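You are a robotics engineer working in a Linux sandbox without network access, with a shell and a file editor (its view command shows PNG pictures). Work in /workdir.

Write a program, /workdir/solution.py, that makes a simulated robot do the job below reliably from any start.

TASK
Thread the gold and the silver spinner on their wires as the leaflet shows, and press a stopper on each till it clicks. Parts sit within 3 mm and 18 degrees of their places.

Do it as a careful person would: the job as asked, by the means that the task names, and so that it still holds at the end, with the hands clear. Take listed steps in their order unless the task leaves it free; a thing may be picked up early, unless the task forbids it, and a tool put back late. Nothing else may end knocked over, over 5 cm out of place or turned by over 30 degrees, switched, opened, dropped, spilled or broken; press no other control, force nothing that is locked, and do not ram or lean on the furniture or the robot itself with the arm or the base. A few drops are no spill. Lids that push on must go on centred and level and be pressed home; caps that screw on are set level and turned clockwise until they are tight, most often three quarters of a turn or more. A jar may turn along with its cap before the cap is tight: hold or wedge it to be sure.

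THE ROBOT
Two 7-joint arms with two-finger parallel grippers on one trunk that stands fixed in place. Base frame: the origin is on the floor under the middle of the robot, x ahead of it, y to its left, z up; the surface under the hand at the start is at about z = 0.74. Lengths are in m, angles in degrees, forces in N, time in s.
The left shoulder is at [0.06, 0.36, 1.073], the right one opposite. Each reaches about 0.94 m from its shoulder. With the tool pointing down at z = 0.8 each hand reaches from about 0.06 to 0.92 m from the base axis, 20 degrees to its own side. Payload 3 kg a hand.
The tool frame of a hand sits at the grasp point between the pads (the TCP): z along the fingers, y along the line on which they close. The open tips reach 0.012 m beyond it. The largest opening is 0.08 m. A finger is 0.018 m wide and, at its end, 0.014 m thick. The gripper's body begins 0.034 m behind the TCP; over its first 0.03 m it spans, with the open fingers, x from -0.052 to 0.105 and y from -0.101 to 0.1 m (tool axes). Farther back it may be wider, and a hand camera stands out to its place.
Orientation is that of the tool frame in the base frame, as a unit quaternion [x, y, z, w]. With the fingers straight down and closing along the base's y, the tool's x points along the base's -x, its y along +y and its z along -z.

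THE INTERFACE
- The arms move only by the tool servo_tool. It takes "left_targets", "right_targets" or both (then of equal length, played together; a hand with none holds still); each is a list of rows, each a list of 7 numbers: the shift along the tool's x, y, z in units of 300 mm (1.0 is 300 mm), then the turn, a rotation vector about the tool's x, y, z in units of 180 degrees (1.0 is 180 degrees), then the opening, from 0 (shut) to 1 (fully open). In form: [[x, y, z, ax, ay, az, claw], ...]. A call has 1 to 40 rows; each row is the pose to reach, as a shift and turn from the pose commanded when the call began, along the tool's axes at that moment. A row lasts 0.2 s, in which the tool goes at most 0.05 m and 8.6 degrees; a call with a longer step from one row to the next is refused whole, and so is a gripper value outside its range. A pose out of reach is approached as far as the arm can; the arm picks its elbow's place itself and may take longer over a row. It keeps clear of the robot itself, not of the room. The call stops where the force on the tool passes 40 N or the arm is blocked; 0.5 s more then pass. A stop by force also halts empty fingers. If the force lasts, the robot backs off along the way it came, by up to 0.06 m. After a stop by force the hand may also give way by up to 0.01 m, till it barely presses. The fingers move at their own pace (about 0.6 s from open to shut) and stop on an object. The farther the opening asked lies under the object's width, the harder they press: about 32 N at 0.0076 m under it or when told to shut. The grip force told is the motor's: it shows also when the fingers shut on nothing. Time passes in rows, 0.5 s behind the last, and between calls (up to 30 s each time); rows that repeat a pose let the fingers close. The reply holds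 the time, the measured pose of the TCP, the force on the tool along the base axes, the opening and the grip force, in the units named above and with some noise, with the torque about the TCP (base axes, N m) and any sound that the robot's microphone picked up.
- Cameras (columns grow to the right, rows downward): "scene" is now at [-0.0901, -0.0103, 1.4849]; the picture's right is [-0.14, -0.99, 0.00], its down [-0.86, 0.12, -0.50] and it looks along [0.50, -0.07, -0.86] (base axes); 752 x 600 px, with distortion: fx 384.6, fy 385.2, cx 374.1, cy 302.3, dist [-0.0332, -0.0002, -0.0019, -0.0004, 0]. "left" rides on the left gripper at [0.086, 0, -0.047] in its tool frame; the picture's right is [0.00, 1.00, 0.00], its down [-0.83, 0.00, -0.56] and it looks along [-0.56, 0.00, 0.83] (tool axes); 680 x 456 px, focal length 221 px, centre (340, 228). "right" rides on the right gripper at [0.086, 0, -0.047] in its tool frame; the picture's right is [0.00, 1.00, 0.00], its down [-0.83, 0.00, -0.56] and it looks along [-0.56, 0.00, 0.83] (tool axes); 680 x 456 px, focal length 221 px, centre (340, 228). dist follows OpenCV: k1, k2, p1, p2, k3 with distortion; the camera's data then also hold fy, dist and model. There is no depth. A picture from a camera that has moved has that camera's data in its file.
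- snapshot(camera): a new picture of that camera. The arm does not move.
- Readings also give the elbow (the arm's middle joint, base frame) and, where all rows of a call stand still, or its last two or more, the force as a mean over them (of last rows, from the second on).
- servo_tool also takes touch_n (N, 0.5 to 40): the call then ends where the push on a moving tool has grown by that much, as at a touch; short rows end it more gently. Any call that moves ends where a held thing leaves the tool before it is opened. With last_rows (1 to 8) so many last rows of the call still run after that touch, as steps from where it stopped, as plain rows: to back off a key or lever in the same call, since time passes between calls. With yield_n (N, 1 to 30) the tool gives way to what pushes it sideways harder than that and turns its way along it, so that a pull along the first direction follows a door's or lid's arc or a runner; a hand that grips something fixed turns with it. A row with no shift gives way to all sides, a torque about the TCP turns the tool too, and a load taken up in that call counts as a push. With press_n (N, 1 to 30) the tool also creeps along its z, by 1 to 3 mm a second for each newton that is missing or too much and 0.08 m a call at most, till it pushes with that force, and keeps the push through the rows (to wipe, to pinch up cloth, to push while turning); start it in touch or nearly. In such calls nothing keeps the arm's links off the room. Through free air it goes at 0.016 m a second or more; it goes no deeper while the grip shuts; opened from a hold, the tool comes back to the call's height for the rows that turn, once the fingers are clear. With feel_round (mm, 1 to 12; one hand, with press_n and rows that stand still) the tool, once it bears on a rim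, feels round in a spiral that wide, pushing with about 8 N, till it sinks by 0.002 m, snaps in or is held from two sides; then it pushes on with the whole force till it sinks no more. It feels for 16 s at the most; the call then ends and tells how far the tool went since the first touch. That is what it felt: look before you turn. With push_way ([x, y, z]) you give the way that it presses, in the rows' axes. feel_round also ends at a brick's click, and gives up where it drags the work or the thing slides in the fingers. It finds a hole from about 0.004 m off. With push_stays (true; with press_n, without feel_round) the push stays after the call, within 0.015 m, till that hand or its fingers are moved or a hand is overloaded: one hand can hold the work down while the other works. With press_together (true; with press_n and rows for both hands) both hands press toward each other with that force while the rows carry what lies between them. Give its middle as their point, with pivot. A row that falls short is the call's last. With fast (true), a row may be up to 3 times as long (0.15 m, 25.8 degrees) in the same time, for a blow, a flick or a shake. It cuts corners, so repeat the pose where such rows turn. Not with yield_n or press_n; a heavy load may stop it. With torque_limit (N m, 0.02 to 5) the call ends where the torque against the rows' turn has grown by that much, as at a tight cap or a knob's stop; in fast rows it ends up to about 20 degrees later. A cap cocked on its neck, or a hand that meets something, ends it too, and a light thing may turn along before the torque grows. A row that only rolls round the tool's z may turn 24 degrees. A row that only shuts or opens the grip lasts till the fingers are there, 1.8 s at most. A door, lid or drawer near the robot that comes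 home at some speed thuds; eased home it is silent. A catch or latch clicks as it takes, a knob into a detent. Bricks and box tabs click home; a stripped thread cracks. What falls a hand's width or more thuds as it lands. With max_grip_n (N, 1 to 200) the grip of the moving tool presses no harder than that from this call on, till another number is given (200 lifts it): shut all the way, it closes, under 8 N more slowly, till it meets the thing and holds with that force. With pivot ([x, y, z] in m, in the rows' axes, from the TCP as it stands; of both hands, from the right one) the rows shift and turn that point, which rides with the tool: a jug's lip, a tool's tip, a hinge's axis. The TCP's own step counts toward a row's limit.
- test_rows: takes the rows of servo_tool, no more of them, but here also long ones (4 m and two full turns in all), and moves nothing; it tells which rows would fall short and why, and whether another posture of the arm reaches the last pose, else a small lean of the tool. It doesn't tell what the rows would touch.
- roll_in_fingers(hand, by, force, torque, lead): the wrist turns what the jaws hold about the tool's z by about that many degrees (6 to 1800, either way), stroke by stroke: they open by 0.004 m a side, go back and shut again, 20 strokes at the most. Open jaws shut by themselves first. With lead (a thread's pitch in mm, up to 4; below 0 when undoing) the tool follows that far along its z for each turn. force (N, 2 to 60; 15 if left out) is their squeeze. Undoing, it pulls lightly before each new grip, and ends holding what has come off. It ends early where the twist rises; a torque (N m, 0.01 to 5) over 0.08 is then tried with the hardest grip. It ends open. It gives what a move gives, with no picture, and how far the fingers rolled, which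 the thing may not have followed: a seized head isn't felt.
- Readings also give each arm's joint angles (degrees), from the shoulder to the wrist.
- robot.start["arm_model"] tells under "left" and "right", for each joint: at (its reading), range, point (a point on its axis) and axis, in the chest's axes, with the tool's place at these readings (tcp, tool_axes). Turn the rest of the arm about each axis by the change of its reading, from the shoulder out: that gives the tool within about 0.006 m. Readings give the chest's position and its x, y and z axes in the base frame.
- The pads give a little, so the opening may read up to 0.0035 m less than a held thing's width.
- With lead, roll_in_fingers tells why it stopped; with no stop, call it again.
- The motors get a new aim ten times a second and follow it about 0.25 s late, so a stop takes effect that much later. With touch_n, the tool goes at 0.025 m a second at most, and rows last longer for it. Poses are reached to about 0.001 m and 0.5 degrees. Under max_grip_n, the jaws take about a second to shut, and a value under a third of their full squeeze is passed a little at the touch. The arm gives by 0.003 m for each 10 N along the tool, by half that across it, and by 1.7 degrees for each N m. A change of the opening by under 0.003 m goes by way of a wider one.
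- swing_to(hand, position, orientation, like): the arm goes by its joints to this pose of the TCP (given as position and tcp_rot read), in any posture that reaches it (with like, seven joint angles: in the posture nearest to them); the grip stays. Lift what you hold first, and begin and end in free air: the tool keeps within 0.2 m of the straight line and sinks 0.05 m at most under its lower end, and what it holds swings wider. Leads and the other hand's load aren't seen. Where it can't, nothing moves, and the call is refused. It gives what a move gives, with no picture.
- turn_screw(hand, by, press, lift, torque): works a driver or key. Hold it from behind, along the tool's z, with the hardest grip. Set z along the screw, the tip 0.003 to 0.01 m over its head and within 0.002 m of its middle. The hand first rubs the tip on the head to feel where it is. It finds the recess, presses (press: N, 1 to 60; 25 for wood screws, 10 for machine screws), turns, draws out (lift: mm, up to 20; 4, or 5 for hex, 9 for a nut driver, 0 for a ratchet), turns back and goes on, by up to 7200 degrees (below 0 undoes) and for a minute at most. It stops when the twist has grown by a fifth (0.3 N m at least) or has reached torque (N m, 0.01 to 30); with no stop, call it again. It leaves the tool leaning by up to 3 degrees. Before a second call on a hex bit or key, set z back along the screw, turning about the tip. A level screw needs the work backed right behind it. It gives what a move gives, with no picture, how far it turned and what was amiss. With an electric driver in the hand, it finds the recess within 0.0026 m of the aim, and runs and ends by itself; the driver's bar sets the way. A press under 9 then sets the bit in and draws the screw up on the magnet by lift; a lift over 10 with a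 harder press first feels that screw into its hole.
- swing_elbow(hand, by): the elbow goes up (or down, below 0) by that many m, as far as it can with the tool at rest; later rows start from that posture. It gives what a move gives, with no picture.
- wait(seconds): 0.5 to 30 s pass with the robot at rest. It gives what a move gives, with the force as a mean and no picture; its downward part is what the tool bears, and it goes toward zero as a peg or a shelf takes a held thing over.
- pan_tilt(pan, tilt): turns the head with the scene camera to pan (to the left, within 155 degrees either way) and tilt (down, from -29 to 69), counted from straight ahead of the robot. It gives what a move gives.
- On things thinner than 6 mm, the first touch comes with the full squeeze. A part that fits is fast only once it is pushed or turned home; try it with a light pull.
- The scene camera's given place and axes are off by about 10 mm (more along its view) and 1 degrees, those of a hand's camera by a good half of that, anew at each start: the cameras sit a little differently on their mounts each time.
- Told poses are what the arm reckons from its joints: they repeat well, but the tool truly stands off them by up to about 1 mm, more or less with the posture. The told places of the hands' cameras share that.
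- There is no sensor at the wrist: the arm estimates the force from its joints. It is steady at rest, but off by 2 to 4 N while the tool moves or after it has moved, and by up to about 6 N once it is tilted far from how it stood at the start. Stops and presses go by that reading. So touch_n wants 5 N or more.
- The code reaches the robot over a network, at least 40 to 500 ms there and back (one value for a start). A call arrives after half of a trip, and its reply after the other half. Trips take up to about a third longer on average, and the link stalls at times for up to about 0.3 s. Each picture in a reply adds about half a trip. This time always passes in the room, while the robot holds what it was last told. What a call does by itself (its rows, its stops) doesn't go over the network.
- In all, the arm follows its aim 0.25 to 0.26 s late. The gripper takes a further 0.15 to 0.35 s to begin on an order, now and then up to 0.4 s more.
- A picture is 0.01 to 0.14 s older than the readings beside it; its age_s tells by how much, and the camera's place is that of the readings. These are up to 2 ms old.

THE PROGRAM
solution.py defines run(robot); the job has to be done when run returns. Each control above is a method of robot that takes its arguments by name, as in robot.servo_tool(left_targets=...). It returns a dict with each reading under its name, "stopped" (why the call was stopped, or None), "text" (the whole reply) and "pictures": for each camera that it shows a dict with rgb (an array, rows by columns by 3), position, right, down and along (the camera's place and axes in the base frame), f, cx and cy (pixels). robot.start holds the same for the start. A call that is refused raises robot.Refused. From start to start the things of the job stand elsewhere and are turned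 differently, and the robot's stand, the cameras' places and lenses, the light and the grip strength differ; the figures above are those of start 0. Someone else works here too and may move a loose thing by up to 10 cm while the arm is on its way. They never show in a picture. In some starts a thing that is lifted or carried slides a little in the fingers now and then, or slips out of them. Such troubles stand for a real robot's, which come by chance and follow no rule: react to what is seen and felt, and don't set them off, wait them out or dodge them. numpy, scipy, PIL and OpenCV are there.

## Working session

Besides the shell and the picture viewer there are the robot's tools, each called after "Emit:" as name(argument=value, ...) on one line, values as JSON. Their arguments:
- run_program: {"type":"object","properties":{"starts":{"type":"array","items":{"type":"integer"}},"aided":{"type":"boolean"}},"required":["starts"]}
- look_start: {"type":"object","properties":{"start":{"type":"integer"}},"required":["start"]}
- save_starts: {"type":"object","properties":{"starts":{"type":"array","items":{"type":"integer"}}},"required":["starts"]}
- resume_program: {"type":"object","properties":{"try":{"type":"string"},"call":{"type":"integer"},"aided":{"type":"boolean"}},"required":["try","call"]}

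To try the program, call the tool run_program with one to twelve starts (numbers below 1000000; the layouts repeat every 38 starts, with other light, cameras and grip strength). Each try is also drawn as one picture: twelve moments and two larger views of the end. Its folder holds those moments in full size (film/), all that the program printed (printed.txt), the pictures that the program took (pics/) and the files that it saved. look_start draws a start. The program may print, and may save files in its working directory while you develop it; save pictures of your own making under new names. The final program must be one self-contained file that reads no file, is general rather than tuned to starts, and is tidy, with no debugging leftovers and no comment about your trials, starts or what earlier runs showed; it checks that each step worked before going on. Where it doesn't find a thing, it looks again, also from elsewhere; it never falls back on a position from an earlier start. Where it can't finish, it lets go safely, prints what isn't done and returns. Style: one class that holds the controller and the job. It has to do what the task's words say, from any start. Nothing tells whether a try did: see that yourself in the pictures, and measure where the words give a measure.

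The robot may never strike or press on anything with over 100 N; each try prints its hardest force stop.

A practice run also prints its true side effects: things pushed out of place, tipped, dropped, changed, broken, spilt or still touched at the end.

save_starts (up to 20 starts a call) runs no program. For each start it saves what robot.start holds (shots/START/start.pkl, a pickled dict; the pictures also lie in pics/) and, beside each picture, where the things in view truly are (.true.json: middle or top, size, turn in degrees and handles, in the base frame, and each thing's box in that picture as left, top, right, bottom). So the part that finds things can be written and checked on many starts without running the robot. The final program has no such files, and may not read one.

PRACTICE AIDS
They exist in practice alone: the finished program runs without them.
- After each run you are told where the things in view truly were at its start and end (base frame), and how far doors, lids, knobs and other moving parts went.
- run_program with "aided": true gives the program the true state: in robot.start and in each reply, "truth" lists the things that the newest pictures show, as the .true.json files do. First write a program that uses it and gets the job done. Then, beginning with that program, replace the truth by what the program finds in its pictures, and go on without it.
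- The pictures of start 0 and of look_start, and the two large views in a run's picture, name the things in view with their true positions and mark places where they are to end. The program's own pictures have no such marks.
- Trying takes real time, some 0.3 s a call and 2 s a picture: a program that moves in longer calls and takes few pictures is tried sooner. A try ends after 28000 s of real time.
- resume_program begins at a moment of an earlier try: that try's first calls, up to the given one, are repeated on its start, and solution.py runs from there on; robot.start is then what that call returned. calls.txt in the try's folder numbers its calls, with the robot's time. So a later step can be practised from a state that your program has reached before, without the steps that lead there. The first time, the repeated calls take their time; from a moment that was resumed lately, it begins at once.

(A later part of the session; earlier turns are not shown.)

```bash
cd /workdir && ls runs | tail -8 && wc -l src/*.py && cat src/90_job.py
```

```text
028_start70
028_start71
028_start72
029_start8
030_start41
030_start43
030_start46
030_start8
   113 src/10_head.py
   112 src/20_shapes.py
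    25 src/25_kit.py
   103 src/27_parts.py
   146 src/30_vision.py
    94 src/35_camera.py
    56 src/40_arm.py
    90 src/50_scene.py
    60 src/52_relief.py
   263 src/55_find.py
   253 src/60_plan.py
   177 src/65_push.py
   634 src/90_job.py
  2126 total
# ---------------------------------------------------------------- the job

class SpinnerJob:
    """Drives the robot through the job. A step that doesn't work raises RuntimeError and is tried anew."""

    def __init__(self, robot):
        self.robot, self.reading = robot, robot.start
        self.mounts, self.gains = {}, dict.fromkeys(SIDE, 1.0)
        for self.hand in ("right", "left"):
            self.mounts[self.hand] = inverse(self.tool()) @ told_camera(robot.start["pictures"][self.hand])
        self.opening = 0.08
        self.bench = None
        self.surveys = 0
        self.loose = []  # sightings of the parts that lie on the bench
        self.held = None  # the sighting, in the tool frame, of the part in the fingers
        self.stacks = ([], [])  # sightings, in the jig's frame, of the parts on each wire
        self.lost = {}  # by the name of its sort, the place where a part went missing
        self.refuted = []  # sightings that a closer look didn't bear out
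        self.unreached = []  # hands and the tool poses that they didn't get to
        self.abandoned = {}  # by wire, why work on it was given up
        self.deeds = []  # what has been done so far, and to which sort of part
        self.strokes = []  # the figures of the best strokes that were planned so far
        self.slid = np.zeros(3)  # how far the jig has been shoved
        self.snags = []  # clouds of points where the fingertips came down on something unforeseen

    # ------------------------------------------------------------ the controller

    def read(self, name):
        return np.array(self.reading[f"{self.hand}_{name}"])

    def tool(self):
        return pose(self.read("position"), Rotation.from_quat(self.read("tcp_rot")).as_matrix())

    def heard(self, sound):
        return sound in self.reading.get("heard", "")

    def is_at(self, goal, distance, degrees):
        error = inverse(goal) @ self.tool()
        return length(place_of(error)) < distance and length(rotation_vector(turn_of(error))) < degrees * DEG

    def play(self, poses, **options):
        """Goes through tool poses; tells whether nothing stopped the hand."""
        rows = rows_for(self.tool(), np.array(poses), self.opening)
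        self.reading = self.robot.servo_tool(**{f"{self.hand}_targets": rows}, **options)
        if self.held and self.read("gripper_width") < 3 * MM:
            name, self.held = self.held.sort.name, None
            self.lost[name] = place_of(self.tool())
            raise RuntimeError(f"the {name} is not in the fingers")
        return not self.reading["stopped"]

    def move(self, goal, step=0.045, **options):
        """Goes straight to a tool pose and comes to rest. A tiny turn is left out, as it would only shake the tool."""
        if self.is_at(goal, np.inf, 0.8):
            goal = pose(place_of(goal), turn_of(self.tool()))
        for _ in range(3):
            poses = way(self.hand, self.tool(), goal, step)
            if len(poses) <= 20:
                return self.play([*poses, goal, goal], **options)
            if not self.play(poses[:20], **options):
                break
        return False

    def shift(self, vector, step=0.01, **options):
        return self.move(shifted(self.tool(), vector), step, **options)

    def settle(self, goal):
        """Takes out what is left of the error in the tool's place."""
        for _ in range(3):
            if not self.is_at(goal, 0.45 * MM, np.inf):
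                self.shift(place_of(goal) - place_of(self.tool()), 2 * MM)

    def reach(self, goal, step=0.045, **options):
        """Goes straight to a tool pose and makes sure that the hand got there."""
        if not (self.move(goal, step, **options) and self.is_at(goal, 5 * MM, 3)):
            self.unreached.append((self.hand, goal))
            raise RuntimeError(f"the {self.hand} hand didn't arrive ({self.reading['stopped'] or 'it fell short'})")

    def travel(self, goal):
        """Goes to a tool pose over whatever is in the way."""
        for stop in plan_route(self.hand, self.tool(), goal, self.opening, self.reliefs()[14])[:-1]:
            if not (self.is_at(stop, 3 * MM, 1) or np.allclose(stop, goal) or self.move(stop)):
                raise RuntimeError(f"the {self.hand} hand was stopped on its way ({self.reading['stopped']})")
        self.reach(goal)

    def set_jaws(self, opening, **options):
        self.opening = opening
        self.play([self.tool()] * 3, **options)

    def let_go(self, opening):
        self.held = None
        self.set_jaws(opening)
        self.shift(30 * MM * Z)

    def withdraw(self, station=PARK):
        """Rises and goes by the joints to a station, which also keeps the elbow from drifting toward the wall."""
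        self.shift(max(1.0 - self.tool()[2, 3], 0) * Z, 0.045)
        goal = own_side(self.hand, *station)
        self.reading = self.robot.swing_to(hand=self.hand, position=place_of(goal).tolist(), like=EASY_POSTURE,
                                           orientation=Rotation.from_matrix(turn_of(goal)).as_quat().tolist())

    def use(self, hand):
        if hand != self.hand:
            self.withdraw()
            self.hand = hand

    def look(self):
        picture = self.robot.snapshot(camera=self.hand)["pictures"][self.hand]
        return self.view_of(picture, self.tool())

    def view_of(self, picture, tool):
        rgb = np.uint8(np.minimum(picture["rgb"] * self.gains[self.hand], 255))
        return make_view({**picture, "rgb": rgb}, tool, self.mounts[self.hand], self.read("gripper_width"))

    def aversion(self, hand, tools):
        """The cost of changing hands, of turning the tool, and of poses like those that weren't reached."""
        def turn_from(tool):
            return np.arccos(np.clip((np.sum(turn_of(tools) * turn_of(tool), axis=(-1, -2)) - 1) / 2, -1, 1)) / DEG

        costs = np.minimum(turn_from(self.tool()) / 100, 0.4) if hand == self.hand else 0.8
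        for its_hand, tool in self.unreached:
            near = (its_hand == hand) & (length((place_of(tools) - place_of(tool))[..., :2]) < 0.03)
            costs = costs + near * excess(turn_from(tool), 20, 10)
        return costs

    def can_reach(self, goal):
        """Asks the robot whether the hand gets to a tool pose from above."""
        above = shifted(goal, max(0.95 - goal[2, 3], 0) * Z)
        rows = rows_for(self.tool(), np.array([*way(self.hand, self.tool(), above)[::-3][::-1], goal]), 0.04)
        if "fall short" in self.robot.test_rows(**{f"{self.hand}_targets": rows})["text"]:
            self.unreached.append((self.hand, goal))
            return False
        return True

    def choose_stance(self, tools, costs, width, reliefs):
        """The best of some tool poses that the robot says it can reach."""
        for _ in range(8):
            stance = best_stance(self.hand, tools, costs + strain(self.hand, tools) + self.aversion(self.hand, tools),
                                 width, reliefs)
            if not stance:
                break
            if self.can_reach(stance.tool):
                return stance
        raise RuntimeError(f"there is no room for the {self.hand} hand")

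    def look_at(self, place, height, earlier=(), side=X, leeway=180):
        """A view of a place with the tool that high over it: from within some degrees of a side, but unlike the earlier ones."""
        yaw, pitch, retreat = grid(np.arange(0, 360, 15), [-25, 0, 25], [0, 0.03, 0.07, 0.12]).T
        homeward = unit(place_of(own_side(self.hand, *HOME)) - place)
        tools = pose(place + height * Z + np.outer(retreat, homeward), attitude(yaw, pitch))
        sides = unit(tools[:, :3, 0] * [1, 1, 0])
        costs = np.abs(pitch) / 15 + retreat / 0.02 + excess(angle_between(sides, side) / DEG, leeway, leeway + 100)
        costs += sum(excess(dot(sides, unit(view.tool[:3, 0] * [1, 1, 0])), -0.3, 0.7) for view in earlier)
        self.opening = 0.0 if self.held else WIDE
        self.travel(self.choose_stance(tools, costs, 0.036, self.reliefs()).tool)
        return self.look()

    # ------------------------------------------------------------ knowing the bench

    def reliefs(self, without=None, wires=(0, 1), jig=None):
        """What the hands have to keep clear of, or would have to with the jig at another pose."""
        bench = self.bench if jig is None else with_jig(self.bench, jig)
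        clouds = [cloud_of(part) for part in self.loose if part is not without] + self.snags
        clouds += [apply(bench.jig, cloud_of(part)) for part in sum(self.stacks, []) if part is not without]
        return obstacles(bench, clouds, wires)

    def survey(self):
        """Looks the bench over with both hands, each time from somewhat other places, and finds what lies on it."""
        sway = np.sin(self.surveys * np.array([2.1, 4.0, 0, 1.3, 2.6])) * [0.02, 0.05, 0, 25, 8]
        self.surveys += 1
        views = []
        for hand in sorted(SIDE, key=lambda hand: (hand == self.hand) == (self.bench is None)):
            self.use(hand)
            self.opening = 0.08
            shots = []
            for station in SURVEY:
                (self.pass_by if self.bench else self.move)(own_side(hand, *(station + sway)))
                shots.append((self.robot.snapshot(camera=hand)["pictures"][hand], self.tool()))
            if not self.bench:
                self.mounts[hand] = true_mount([self.view_of(*shot) for shot in shots], self.opening)
                self.gains[hand] *= table_white([self.view_of(*shot) for shot in shots])
            views += [self.view_of(*shot) for shot in shots]
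        if not self.bench:
            self.find_bench(views)
        self.check_jig(views[-1])
        self.check_boards(views[::3])
        wanted = [sorts[wire] for wire in (0, 1) for sorts in STEPS[len(self.stacks[wire]):]]
        self.loose = find_parts(wanted, views, self.bench, self.refuted)

    def pass_by(self, station):
        """Goes as near to a place to look from as there is room for."""
        reliefs = self.reliefs()
        stations = way(self.hand, own_side(self.hand, *HOME), station, 0.02)
        stance = best_stance(self.hand, stations, np.linspace(1, 0, len(stations)), 0.066, reliefs)
        for stop in plan_route(self.hand, self.tool(), stance.tool, self.opening, reliefs[14]):
            if not self.is_at(stop, 3 * MM, 1):
                self.move(stop)

    def find_bench(self, views):
        self.bench = find_fixtures([view for k, view in enumerate(views) if k % len(SURVEY) in (0, 3, 5)])
        if not self.bench:
            raise RuntimeError("the jig, the boards and the leaflet don't all show")
        self.place_jig(self.bench.jig)

    def jig_form(self, topmost=0):
        return jig_shape([len(stack) for stack in self.stacks], topmost)

    def place_jig(self, jig):
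        self.bench = with_jig(self.bench, jig)

    def check_jig(self, view):
        """Tells whether a view shows the jig elsewhere than it was, and takes note if so."""
        jig, quality = find_jig(view, self.jig_form(), self.bench.jig)
        moved = quality > 0.5 and quality > fit(self.jig_form(), self.bench.jig, [view], FLAT)[1] + 0.1
        if moved:
            self.place_jig(jig)
        return moved

    def check_boards(self, views):
        """Takes note if views show that a board has been pushed, and the parts on it along with it."""
        for number, board in enumerate(self.bench.boards):
            if (moved := moved_board(board, views)) is not None:
                for part in self.loose:
                    if np.all(np.abs(place_of(inverse(board) @ part.pose)[:2]) < (0.1, 0.09)):
                        part.pose = moved @ inverse(board) @ part.pose
                self.bench.boards[number] = moved
                self.place_jig(self.bench.jig)

    def fit_jig(self, views):
        """Fits the jig's pose to close views; tells whether they show it where it was, and seeks it if not.

        The topmost parts on the wires stand in for the labels where those are out of the picture.
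        """
        form, least = pictured(self.jig_form(), self.bench.jig, views[-1]), 0.42
        if len(form.creases) < 20:
            form, least = pictured(self.jig_form(2), self.bench.jig, views[-1]), 0.3
        jig, quality = fit(form, self.bench.jig, views, [MM, MM, 0, 0, 0, DEG], reach=4)
        if quality > least:
            self.place_jig(jig)
        elif not self.check_jig(views[-1]):
            self.seek_jig()
        return quality > least

    def seek_jig(self):
        views = []
        for _ in range(4):
            views.append(self.look_at(place_of(self.bench.jig), 0.24, views))
            self.check_jig(views[-1])
            jig, quality = fit(self.jig_form(), self.bench.jig, views[-1:], FLAT, reach=5)
            if quality > 0.4:
                return self.place_jig(jig)
        raise RuntimeError("the jig doesn't show")

    def search_near(self, place, sort):
        """Looks for a part on the bench round a place."""
        views = []
        for _ in range(3):
            views.append(self.look_at(np.array([*place[:2], TABLE]), 0.16, views))
        self.check_boards(views)
        self.loose = find_parts([sort], views, self.bench, self.refuted, self.loose, place)

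    def locate(self, sort):
        """A sighting of a loose part of that sort. One that isn't known is sought where it was lost, then everywhere."""
        if sort.name in self.lost:
            self.search_near(self.lost.pop(sort.name), sort)
        for last in (False, False, True):
            parts = [part for part in self.loose if part.sort is sort]
            if parts:
                return max(parts, key=lambda part: part.rating)
            if not last:
                self.survey()
        raise LookupError(f"the {sort.name} isn't to be seen")

    def forget(self, part):
        self.loose = [other for other in self.loose if other is not part]
        self.snags = []

    def lose(self, part):
        self.forget(part)
        self.lost[part.sort.name] = middle_of(part)

    # ------------------------------------------------------------ picking up

    def plan(self, planner, *arguments):
        """The best of a planner's plans that the robot says it can follow, or None."""
        for _ in range(8):
            plan = planner(*arguments, self.aversion)
            if not plan:
                break
            self.use(plan.hand)
            if self.can_reach(plan.pick.tool) and self.can_reach(plan.place.tool):
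                return plan
        return None
< truncated lines 316-358 >
...0 * MM)
        if clear_views(part, newest, self.bench.ground):
            clear = clear_views(part, views, self.bench.ground) + newest
            seen = rated(sort, sight(sort, middle_of(part), clear, self.bench, 5 * MM).pose, clear, evenly_lit=False)
            if seen.rating > (0.25 if sort.family == "blade" else 0.2) and score(sort.shape, seen.pose[None], newest) > 0.14:
                part.pose, part.rating = seen.pose, seen.rating
            elif times_refuted(part, self.refuted) % 2:
                return
            else:
                self.refuted.append(part)
                self.lose(part)
                raise RuntimeError(f"the {sort.name} isn't where it was seen")
        views += newest

    def lookout(self, plan, height):
        """The tool pose at that height over a plan's grip, or higher if the wide open fingers need it."""
        tool = shifted(plan.pick.tool, height * Z)
        return shifted(tool, max(3 * MM - headroom(self.reliefs()[3], apply(tool, fingers(0, WIDE))), 0) * Z)

    def examine(self, part, plan, views):
        """Comes down toward a part while looking at it, and looks from other sides too if that leaves a doubt."""
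        self.opening = WIDE
        if plan.deed == "shove":
            return self.observe(part, self.look_at(middle_of(part), 0.1, views), views)
        for height in (0.1, 0.055, 0.02):
            self.travel(self.lookout(plan, height))
            self.observe(part, self.look(), views)
        for _ in range(7 - len(views)):
            if in_doubt(part, views, self.bench):
                self.observe(part, self.look_at(middle_of(part), 30 * MM, views[2:]), views)

    def approach(self, part, wire):
        """Brings a hand just over a part, with a fresh sighting of it; returns the plan for it."""
        plan, views = self.choose_plan(part, wire), {hand: [] for hand in SIDE}
        for _ in range(3):
            self.examine(part, plan, views[plan.hand])
            plan = self.choose_plan(part, wire)
            if plan.deed == "shove" or self.is_at(self.lookout(plan, 0.02), 12 * MM, 17):
                return plan
        self.travel(self.lookout(plan, 0.02))
        return plan

    def descend(self, tool, opening):
        """Lowers the fingers to a tool pose, feeling for anything that is in their way."""
        self.opening = opening
        self.reach(shifted(tool, max(self.tool()[2, 3] - tool[2, 3], 0) * Z))
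        if not self.move(shifted(tool, 3 * MM * Z), 5 * MM, touch_n=8):
            jaws = fingers(opening, opening)
            self.snags.append(apply(self.tool(), jaws[jaws[:, 2] > 11 * MM]))
            raise RuntimeError("the fingers met something on their way down")
        self.shift(place_of(tool) - place_of(self.tool()), 1.5 * MM)

    def pick_up(self, part, plan):
        """Grips a part and lifts it clear."""
        exact = plan.deed == "thread"
        self.descend(plan.pick.tool, plan.pick.opening)
        self.forget(part)
        frame = plan.pick.tool @ inverse(plan.grip) if exact else part.pose
        self.held = altered(part, pose=inverse(self.tool()) @ frame)
        self.refuted.append(part)  # until the fingers have met it
        self.set_jaws(0)
        self.refuted.pop()
        if exact and abs(self.read("gripper_width") + 1.3 * MM - plan.width) > 2 * MM:
            self.let_go(plan.pick.opening)
            self.loose.append(part)
            raise RuntimeError(f"the fingers didn't close squarely on the {part.sort.name}")
        self.held.pose[1, 3] *= not exact
        self.shift(25 * MM * Z, 5 * MM)

    def push(self, part, plan):
        """Feels for the ground beside a part, and skims along it to push the part."""
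        self.descend(shifted(plan.pick.tool, 2 * MM * Z), plan.pick.opening)
        self.creep(5 * MM, MM, 3.5)
        for lift in (2 * MM, MM):
            self.shift(lift * Z)
            if self.shift(place_of(plan.place.tool - self.tool()) * [1, 1, 0], 5 * MM, touch_n=10):
                break
        part.pose = pushed(part, np.array([[plan.pick.tool, self.tool()]]), self.opening, 0.5)[0, -1]
        self.lose(part)
        self.shift(3 * MM * unit(place_of(plan.pick.tool - plan.place.tool)))
        self.shift(30 * MM * Z)

    def shove(self, plan):
        """Pushes the jig to a plan's target stroke by stroke, and sees each time where it got to."""
        target = plan.target
        for _ in range(5):
            former, self.opening = self.bench.jig, plan.pick.opening
            self.travel(self.lookout(plan, 0.02))
            self.descend(plan.pick.tool, plan.pick.opening)
            self.move(plan.place.tool, 4 * MM, touch_n=25)
            self.shift(4 * MM * unit(place_of(plan.pick.tool - plan.place.tool)))
            self.shift(40 * MM * Z)
            self.place_jig(plan.jig)
            self.seek_jig()
            self.slid += place_of(self.bench.jig - former)
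            if not (plan := self.plan(plan_nudge, self.bench, target, self.reliefs())):
                break

    def set_down(self, tool):
        """Lays the held part on the table under a tool pose."""
        lowest = apply(tool, np.vstack([cloud_of(self.held), fingers(0, 0.03)]))[:, 2].min()
        landing = shifted(tool, (TABLE + MM - lowest) * Z)
        self.travel(shifted(landing, (15 * MM + self.held.sort.extent) * Z))
        self.move(landing, 4 * MM, touch_n=6)
        self.loose.append(altered(self.held, pose=self.tool() @ self.held.pose))
        self.let_go(self.read("gripper_width") + 14 * MM)

    # ------------------------------------------------------------ threading

    def check_seat(self, view):
        """Takes note if a view shows that the held part has slid or turned between the pads."""
        fits = [sight_in_hand(self.held, view, *freedom) for freedom in ((MM, 0), (6 * MM, 0), (6 * MM, 20))]
        best = np.argmax([seen.rating - doubt for seen, doubt in zip(fits, (0, 0.12, 0.27))])
        if best:
            self.held = fits[best]

    def aim(self, wire):
        """Brings the held part just over a wire's tip, measuring both; returns where to let it go.

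        Where the fingers would hide the wire, the first look is taken from farther back.
        """
        sort = self.held.sort
        for _ in range(4):
            goal = self.goal_on(wire)
            place = self.choose_stance(goal.poses @ inverse(self.held.pose), goal.costs, 2 * sort.radius, goal.reliefs)
            place.height, place.spin = goal.heights[place.index], goal.spins[place.index]
            high = self.over_wire(wire, place, WIRE_TIP + sort.half + 45 * MM)
            self.travel(high)
            if high[2, 0] > 0.3:
                self.shift(-0.07 * high[2, 0] * high[:3, 2] * [1, 1, 0])
            views = [self.look()]
            if self.fit_jig(views):
                if not self.is_at(high, 5 * MM, 3):
                    self.reach(high)
                self.reach(self.over_wire(wire, place, WIRE_TIP + sort.half + 10 * MM), 0.012)
                views.append(self.look())
                self.check_seat(views[-1])
                if self.fit_jig(views):
                    return place
        raise RuntimeError(f"the {sort.name} can't be brought over its wire")

    def over_wire(self, wire, place, height):
        """The tool pose that puts the held part on a wire's axis at that height."""
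        return on_wire(self.bench.jig, wire, height, place.spin) @ inverse(self.held.pose)

    def creep(self, depth, step, most):
        """Steps down until something pushes back with that force or snaps; tells whether nothing did."""
        rest, count = self.read("wrist_force"), int(np.ceil(depth / step))
        for _ in range(count):
            self.shift(-depth / count * Z)
            push = self.read("wrist_force") - rest
            if max(push[2], length(push[:2]) / 1.5) > most or self.heard("snap"):
                return False
        return True

    def start_on_wire(self, wire):
        """Feels the held part's bore onto a wire; returns where to let it go."""
        place, sort = self.aim(wire), self.held.sort
        for along, across in ((0, 0), (1, 0), (-1, 0), (0, 1), (0, -1)):
            sideways = self.tool()[:3, 1]
            start = shifted(self.over_wire(wire, place, WIRE_TIP + sort.half + 2 * MM),
                            (along * np.cross(sideways, Z) + across * sideways) * min(sort.radius / 3, 1.8 * MM))
            self.move(start, 3 * MM)
            self.settle(start)
            unhindered = self.creep((7.5 if sort.family == "stopper" else 10) * MM, 2.1 * MM, 4)
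            if unhindered or self.tool()[2, 3] < start[2, 3] - 7 * MM:
                return place
            self.move(shifted(start, 4 * MM * Z), 4 * MM)
            self.check_seat(self.look())
        raise RuntimeError(f"the {sort.name} doesn't go onto its wire")

    def thread(self, wire):
        """Slides the held part down a wire, or presses it on until it clicks if it is a stopper; returns its spin."""
        place = self.start_on_wire(wire)
        depth = self.tool()[2, 3] - self.over_wire(wire, place, place.height)[2, 3]
        if self.held.sort.family == "stopper":
            self.creep(depth + 7 * MM, MM, 15)
            if not self.heard("snap"):
                raise RuntimeError("the stopper didn't click")
        else:
            self.shift(-depth * Z, 4 * MM, touch_n=7)
        self.let_go(place.opening)
        return place.spin

    def inspect(self, wire, step, spin=0.0):
        """Tells whether a step's part shows on its wire, and notes how it and the blade sit; spin is the blade's."""
        views = []
        for _ in range(4):
            tip = on_wire(self.bench.jig, wire, WIRE_TIP, spin)
            views.append(self.look_at(place_of(tip), 30 * MM, views, tip[:3, 0], 105 if step < BLADE_STEP else 45))
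            self.fit_jig(views[-1:])
            for seen_step in sorted({min(step, BLADE_STEP), step}):
                part = sight_on_wire(seen_step, wire, self.bench.jig, views[-1:])
                if shown := part.rating > (0.28 if seen_step == BLADE_STEP else 0.2):
                    self.stacks[wire][seen_step:seen_step + 1] = [altered(part, pose=inverse(self.bench.jig) @ part.pose)]
            if shown:
                return True
        return False

    def blade_spin(self, wire):
        """By how many degrees a wire's blade, if it has one, is turned from pointing outward."""
        for blade in self.stacks[wire][BLADE_STEP:]:
            leaf = apply(inverse(on_wire(np.eye(4), wire, 0)) @ blade.pose, LEAF_WAIST)
            return np.arctan2(leaf[1], leaf[0]) / DEG
        return 0.0

    def turn_blade(self, wire):
        """Swings a wire's blade toward pointing outward, with the open fingers as a fork."""
        blade = self.stacks[wire][BLADE_STEP]
        plan = self.plan(plan_swing, on_wire(self.bench.jig, wire, blade.pose[2, 3]), self.blade_spin(wire),
                         self.reliefs(without=blade))
        if not plan:
            raise RuntimeError(f"there is no room to turn the {WIRES[wire]} blade")
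        self.opening = plan.pick.opening
        self.travel(shifted(plan.pick.tool, 45 * MM * Z))
        self.reach(plan.pick.tool, 5 * MM, touch_n=7)
        self.set_jaws(FORK_WIDTH)
        self.play(plan.path, touch_n=8)
        self.let_go(plan.pick.opening)
        self.inspect(wire, BLADE_STEP, plan.spin)

    def add_part(self, wire):
        """One try at putting the next part on a wire."""
        step = len(self.stacks[wire])
        sort = STEPS[step][wire]
        if abs(self.read("joint angles")[2]) > 25:
            self.withdraw(HOME)
        part = self.locate(sort)
        plan = self.approach(part, wire)
        self.deeds.append((plan.deed, sort.name))
        if plan.deed == "push":
            return self.push(part, plan)
        if plan.deed == "shove":
            return self.shove(plan)
        self.pick_up(part, plan)
        if plan.deed != "thread":
            self.set_down(plan.place.tool)
        elif not self.inspect(wire, step, self.thread(wire) * (step == BLADE_STEP)):
            self.lost[sort.name] = place_of(on_wire(self.bench.jig, wire, 0))
            raise RuntimeError(f"the {sort.name} isn't on its wire")

    def recover(self):
        """Gets the hand free and empty after a mishap."""
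        if not self.held:
            self.set_jaws(max(self.opening, 12 * MM))
        self.shift(np.clip(0.95 - self.tool()[2, 3], 0, 0.05) * Z)
        if self.held:
            goal = table_goal(self.bench, self.reliefs(), place_of(self.tool()), 0.05, 0)
            self.set_down(self.choose_stance(goal.poses @ pose(turn=FINGERS_DOWN), 0, 0.025, goal.reliefs).tool)

    def attempt(self, action, *arguments):
        """Carries out an action and tells whether it worked; if it didn't, the hand is made free again."""
        for tries, deed in enumerate([lambda: action(*arguments)] + 3 * [self.recover]):
            try:
                deed()
                return tries == 0
            except (RuntimeError, self.robot.Refused) as trouble:
                print(f"Setback: {trouble}.")
        return False

    def do_step(self, step, wire):
        """Gets a step's part onto a wire, and has that wire's blade point outward afterward."""
        try:
            for _ in range(15):
                if wire not in self.abandoned and len(self.stacks[wire]) == step:
                    self.attempt(self.add_part, wire)
        except LookupError as trouble:
            self.abandoned[wire] = trouble
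        if len(self.stacks[wire]) == step:
            self.abandoned.setdefault(wire, "too many tries went wrong")
        for _ in range(6):
            if abs(self.blade_spin(wire)) > 8:
                self.attempt(self.turn_blade, wire)

    def review(self, wire):
        """Looks at a finished spinner once more, and reopens its last step if the stopper isn't there."""
        if len(self.stacks[wire]) == len(STEPS) and not self.inspect(wire, len(STEPS) - 1, self.blade_spin(wire)):
            self.lost[self.stacks[wire].pop().sort.name] = place_of(self.bench.jig)

    def report(self):
        for wire, name in enumerate(WIRES):
            if wire in self.abandoned:
                missing = ", ".join(sorts[wire].name for sorts in STEPS[len(self.stacks[wire]):])
                print(f"Not done: the {name} spinner lacks its {missing}, because {self.abandoned[wire]}.")
            if abs(self.blade_spin(wire)) > 18:
                print(f"Not done: the {name} blade doesn't point outward.")

    def run(self):
        for step, wire in itertools.product(range(len(STEPS)), (0, 1)):
            self.do_step(step, wire)
        for wire in (1, 0):
            self.attempt(self.review, wire)
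            self.do_step(len(STEPS) - 1, wire)
        if not self.attempt(self.withdraw):
            self.attempt(self.withdraw, HOME)
        self.report()


def run(robot):
    SpinnerJob(robot).run()
```

```bash
cd /workdir && sed -n 314,362p src/90_job.py; cat dev/seg.sh; cat dev/trace.py
```

```text
        best = None
        for deed, extra, *planning in self.options(part, wire):
            extra += 2 * self.deeds.count((deed, part.sort.name))
            plan = (not best or best.cost > extra + 2.5) and self.plan(*planning)
            if plan and (not best or plan.pick.cost + extra < best.cost):
                best = altered(plan, deed=deed, cost=plan.pick.cost + extra)
        if not best:
            self.lose(part)
            raise RuntimeError(f"there is no way to grip the {part.sort.name}")
        self.use(best.hand)
        return best

    def observe(self, part, view, views):
        """Adds a view to those of a loose part and brings its sighting up to date.

        A part that has been found again just where it seemed to be missing is taken to lie in a shadow.
        """
        if self.tool()[2, 3] > TABLE + 0.09:
            self.check_boards([view])
            if self.check_jig(view):
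                raise RuntimeError("the jig has been moved")
        sort, newest = part.sort, windows([view], middle_of(part), part.sort.extent + 20 * MM)
        if clear_views(part, newest, self.bench.ground):
            clear = clear_views(part, views, self.bench.ground) + newest
            seen = rated(sort, sight(sort, middle_of(part), clear, self.bench, 5 * MM).pose, clear, evenly_lit=False)
            if seen.rating > (0.25 if sort.family == "blade" else 0.2) and score(sort.shape, seen.pose[None], newest) > 0.14:
                part.pose, part.rating = seen.pose, seen.rating
            elif times_refuted(part, self.refuted) % 2:
                return
            else:
                self.refuted.append(part)
                self.lose(part)
                raise RuntimeError(f"the {sort.name} isn't where it was seen")
        views += newest

    def lookout(self, plan, height):
        """The tool pose at that height over a plan's grip, or higher if the wide open fingers need it."""
        tool = shifted(plan.pick.tool, height * Z)
        return shifted(tool, max(3 * MM - headroom(self.reliefs()[3], apply(tool, fingers(0, WIDE))), 0) * Z)

    def examine(self, part, plan, views):
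        """Comes down toward a part while looking at it, and looks from other sides too if that leaves a doubt."""
        self.opening = WIDE
        if plan.deed == "shove":
            return self.observe(part, self.look_at(middle_of(part), 0.1, views), views)
        for height in (0.1, 0.055, 0.02):
            self.travel(self.lookout(plan, height))
            self.observe(part, self.look(), views)
        for _ in range(7 - len(views)):
# seg.sh run from to [pattern to drop]
awk -v a=$2 -v b=$3 '{if($1+0>0)n=$1+0; if(n>=a&&n<=b)print}' runs/$1/out.txt | grep -v -E "plan_carry NONE|place_jig|${4:-xxxx}" | awk '/plan_carry/{p=$0;next} {if(p)print p; p=""; print}' | sed -E 's/ +/ /g; s/TRUE err/E/' | cut -c1-${W:-130}


# ---- development tracing (not part of the final program)
import sys,pickle,time,functools,traceback,warnings
warnings.simplefilter('ignore',RuntimeWarning)
np.set_printoptions(precision=1,suppress=True,linewidth=200)
cv2.setNumThreads(1)
_LIMIT=1300; _J=None; _shots=[]; _n=[0]; _truth={}
def _log(*a): print('%4d %5.0f'%(_n[0],_J.reading['time_s'] if _J else 0),*a,flush=True)
def _p(P): return '%s t%.0f y%.0f'%(place_of(P)*1e3,angle_between(P[:3,2],Z)/DEG,np.arctan2(P[1,0],P[0,0])/DEG)
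def _true(sort,near):
    c=[t for t in _truth.get('now',[]) if t['name'].replace('spinner ','').replace('wire ','grey ')==sort.name]
    return min(c,key=lambda t:length(near-t['centre'])) if c else None
def _err(s,T=np.eye(4)):
    m=apply(T,middle_of(s)); t=_true(s.sort,m)
    return ' TRUE err %s t%d y%d'%((m-t['centre'])@turn_of(T)*1e3,t['tilt'],t['yaw']) if t else ''
def _wrap(name,say,cls=None):
    f=getattr(cls,name) if cls else globals()[name]
    @functools.wraps(f)
    def g(*a,**k):
        t0=time.process_time(); r=f(*a,**k); m=say(r,*a,**k)
        if m: _log(name,m,'(%.0fs)'%(time.process_time()-t0) if time.process_time()-t0>3 else '')
        return r
    setattr(cls,name,g) if cls else globals().__setitem__(name,g)
def _pitch(T): return round(np.arctan2(T[2,0],-T[2,2])/DEG)
def _dump(tag,**k): pickle.dump((tag,_n[0],k),open('log.pkl','ab'))
def _ss(s): return (s.sort.name,s.pose)
def _state(J): return dict(mounts=J.mounts,gains=J.gains,hand=J.hand,opening=J.opening,surveys=J.surveys,bench=J.bench and {k:v for k,v in vars(J.bench).items() if k!='ground'},loose=[_ss(s) for s in J.loose],stacks=[[_ss(s) for s in st] for st in J.stacks],held=J.held and _ss(J.held))
_wrap('plan_carry',lambda p,*a:'NONE' if not p else '%s c%.1f(%.1f,%.1f) p%d>%d w%d o%s'%(p.hand[0],p.cost,p.pick.cost,p.place.cost,_pitch(p.pick.tool),_pitch(p.place.tool),p.width*1e3,place_of(inverse(p.grip))[::2]*1e3))
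_wrap('plan_push',lambda p,part,*a:'NONE' if not p else '%s c%.1f o%d lean%.0f by %s -> %s'%(p.hand[0],3*p.pick.cost,p.pick.opening*1e3,lean_of(p.pick.tool),place_of(p.place.tool-p.pick.tool)[:2]*1e3,_p(pushed(part,np.array([[p.pick.tool,p.place.tool]]),p.pick.opening,.5)[0,-1])))
_wrap('plan_shove',lambda p,*a:'NONE' if not p else '%s c%.1f to %s'%(p.hand[0],3*p.pick.cost,_p(p.target)))
_wrap('plan_nudge',lambda p,b,*a:sys._getframe(2).f_code.co_name=='plan' and _p(b.jig)+(' NONE' if not p else ' %s c%.1f lean%.0f to %s'%(p.hand[0],p.pick.cost,lean_of(p.pick.tool),_p(p.jig))))
_wrap('moved_board',lambda p,b,*a:p is not None and _p(b)+' -> '+_p(p)+str([(t['centre'],t['yaw']) for t in _truth['now'] if 'board' in t['name']]))
_wrap('plan_swing',lambda p,h,s,*a:'NONE' if not p else '%s c%.1f lean%.0f %.0f>%.0f'%(p.hand[0],p.pick.cost,lean_of(p.pick.tool),s,p.spin))
_wrap('choose_plan',lambda p,*a:p.deed!='thread' and '%s %.1f'%(p.deed,p.cost),SpinnerJob)
_wrap('sight',lambda s,k,c,V,*a:sys._getframe(2).f_code.co_name=='observe' and '%.2f/%.2f b%.2f %s%s'%(s.rating,rated(s.sort,s.pose,V[-1:]).rating,bore_evidence(s.sort,s.pose[None],V)[0],_p(s.pose),_err(s)))
_wrap('sight_on_wire',lambda s,step,w,*a:'%s %.2f dz%.1f %s%s'%(s.sort.name,s.rating,(s.pose[2,3]-TABLE-seat_height(step))*1e3,_p(s.pose),_err(s)))
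_wrap('sight_in_hand',lambda s,h,*a:'%.2f moved %s turned %s%s'%(s.rating,(place_of(s.pose)-place_of(h.pose))*1e3,rotation_vector(turn_of(s.pose)@turn_of(h.pose).T)/DEG,_err(s,_J.tool())))
_wrap('find_parts',lambda F,W,*a:'%d of %d '%(len(F),len(W))+' '.join('%s:%.2f'%(f.sort.name[:4],f.rating) for f in F if f.rating<.45))
_wrap('place_jig',lambda r,J,jig:_p(jig),SpinnerJob)
_wrap('fit_jig',lambda r,J,v:'%s %.2f %s'%(r,score(J.jig_form(),J.bench.jig[None],v)[0],_p(J.bench.jig)),SpinnerJob)
_wrap('can_reach',lambda r,*a:not r and 'NO',SpinnerJob)
_wrap('set_jaws',lambda r,J,o,**k:not o and 'width %.1f F%s'%(J.read('gripper_width')*1e3,J.read('wrist_force')),SpinnerJob)
class _Robot:
    def __init__(s,r): s.r=r; s.start=r.start; s.Refused=r.Refused; s.track=[]
    def __getattr__(s,name):
        def f(**k):
            r=getattr(s.r,name)(**k); _n[0]+=1
            if name=='snapshot':
                _truth['now']=r.get('truth',[]); p=r['pictures'][k['camera']]; fr=sys._getframe(1); fr=fr.f_back if fr.f_code.co_name=='look' else fr
                _dump('shot',by=fr.f_code.co_name,picture={**p,'rgb':cv2.imencode('.png',p['rgb'])[1]},tool=_J.tool(),width=_J.read('gripper_width'),truth=_truth['now'],**_state(_J))
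            elif name=='servo_tool':
                s.track.append((r[_J.hand+'_position'][2]*1e3,r[_J.hand+'_wrist_force']))
                if r['stopped'] or r.get('heard'): _log('  !',(r['stopped'] or '').replace('the force on the tool','F').split(';')[0][11:75],r.get('heard'),np.array(r[_J.hand+'_position'])*1e3,r[_J.hand+'_wrist_force'])
            elif name=='test_rows' and 'short' in r['text']: _log('  ',r['text'][:150])
            return r
        return f
_creep=SpinnerJob.creep
def _c(J,*a,**k):
    J.robot.track=[]; r=_creep(J,*a,**k); T=J.robot.track; _log('creep',r,' '.join('%.1f:%.0f/%.0f'%(z,f[2]-T[0][1][2],length(np.subtract(f,T[0][1])[:2])) for z,f in T)); return r
SpinnerJob.creep=_c
_add=SpinnerJob.add_part
def _a(J,wire):
    if _n[0]>_LIMIT: raise LookupError('dev limit')
    _log('=====',STEPS[len(J.stacks[wire])][wire].name); _dump('state',time=J.reading['time_s'],at=J.reading['left_position']+J.reading['right_position'],**_state(J)); return _add(J,wire)
SpinnerJob.add_part=_a
def _restore(J,k):
    K={s.name:s for st in STEPS for s in st}; S=lambda a:Record(sort=K[a[0]],pose=a[1],rating=.5)
    J.mounts,J.gains,J.hand,J.opening,J.surveys=k['mounts'],k['gains'],k['hand'],k['opening'],k['surveys']
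    J.bench=Record(**k['bench']); J.place_jig(J.bench.jig); J.loose=[S(a) for a in k['loose']]; J.stacks=tuple([S(a) for a in st] for st in k['stacks']); J.held=k['held'] and S(k['held'])
def _records(path):
    with open(path,'rb') as f:
        while f.peek(1): yield pickle.load(f)
def _main(J): J.run()
def run(robot):
    global _J
    if 'arm_model' not in robot.start or robot.start.get('time_s',9)>1: robot.start={**robot.wait(seconds=.5),'pictures':pickle.load(open('/workdir/shots/0/start.pkl','rb'))['pictures']}
    out=sys.stdout; sys.stdout=open('out.txt','w'); _J=J=SpinnerJob(_Robot(robot))
    try:
        if robot.start['time_s']>1:
            import glob
            at=robot.start['left_position']+robot.start['right_position']
            C=[(length(np.subtract(k['at'],at)),n,k) for d in open('/workdir/dev/resume.txt').read().split() for t,n,k in _records(f'/workdir/runs/{d}/log.pkl') if t=='state']
            d,_n[0],k=min(C,key=lambda c:c[0]); _log('resumed',d); _restore(J,k)
        _main(J)
    except Exception: print(traceback.format_exc()); print('CRASH',traceback.format_exc()[-300:],file=out)
    finally: _log('END cpu %.0f'%time.process_time(),[len(s) for s in J.stacks]); _dump('state',time=J.reading['time_s'],at=J.reading['left_position']+J.reading['right_position'],**_state(J)); sys.stdout=out
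```

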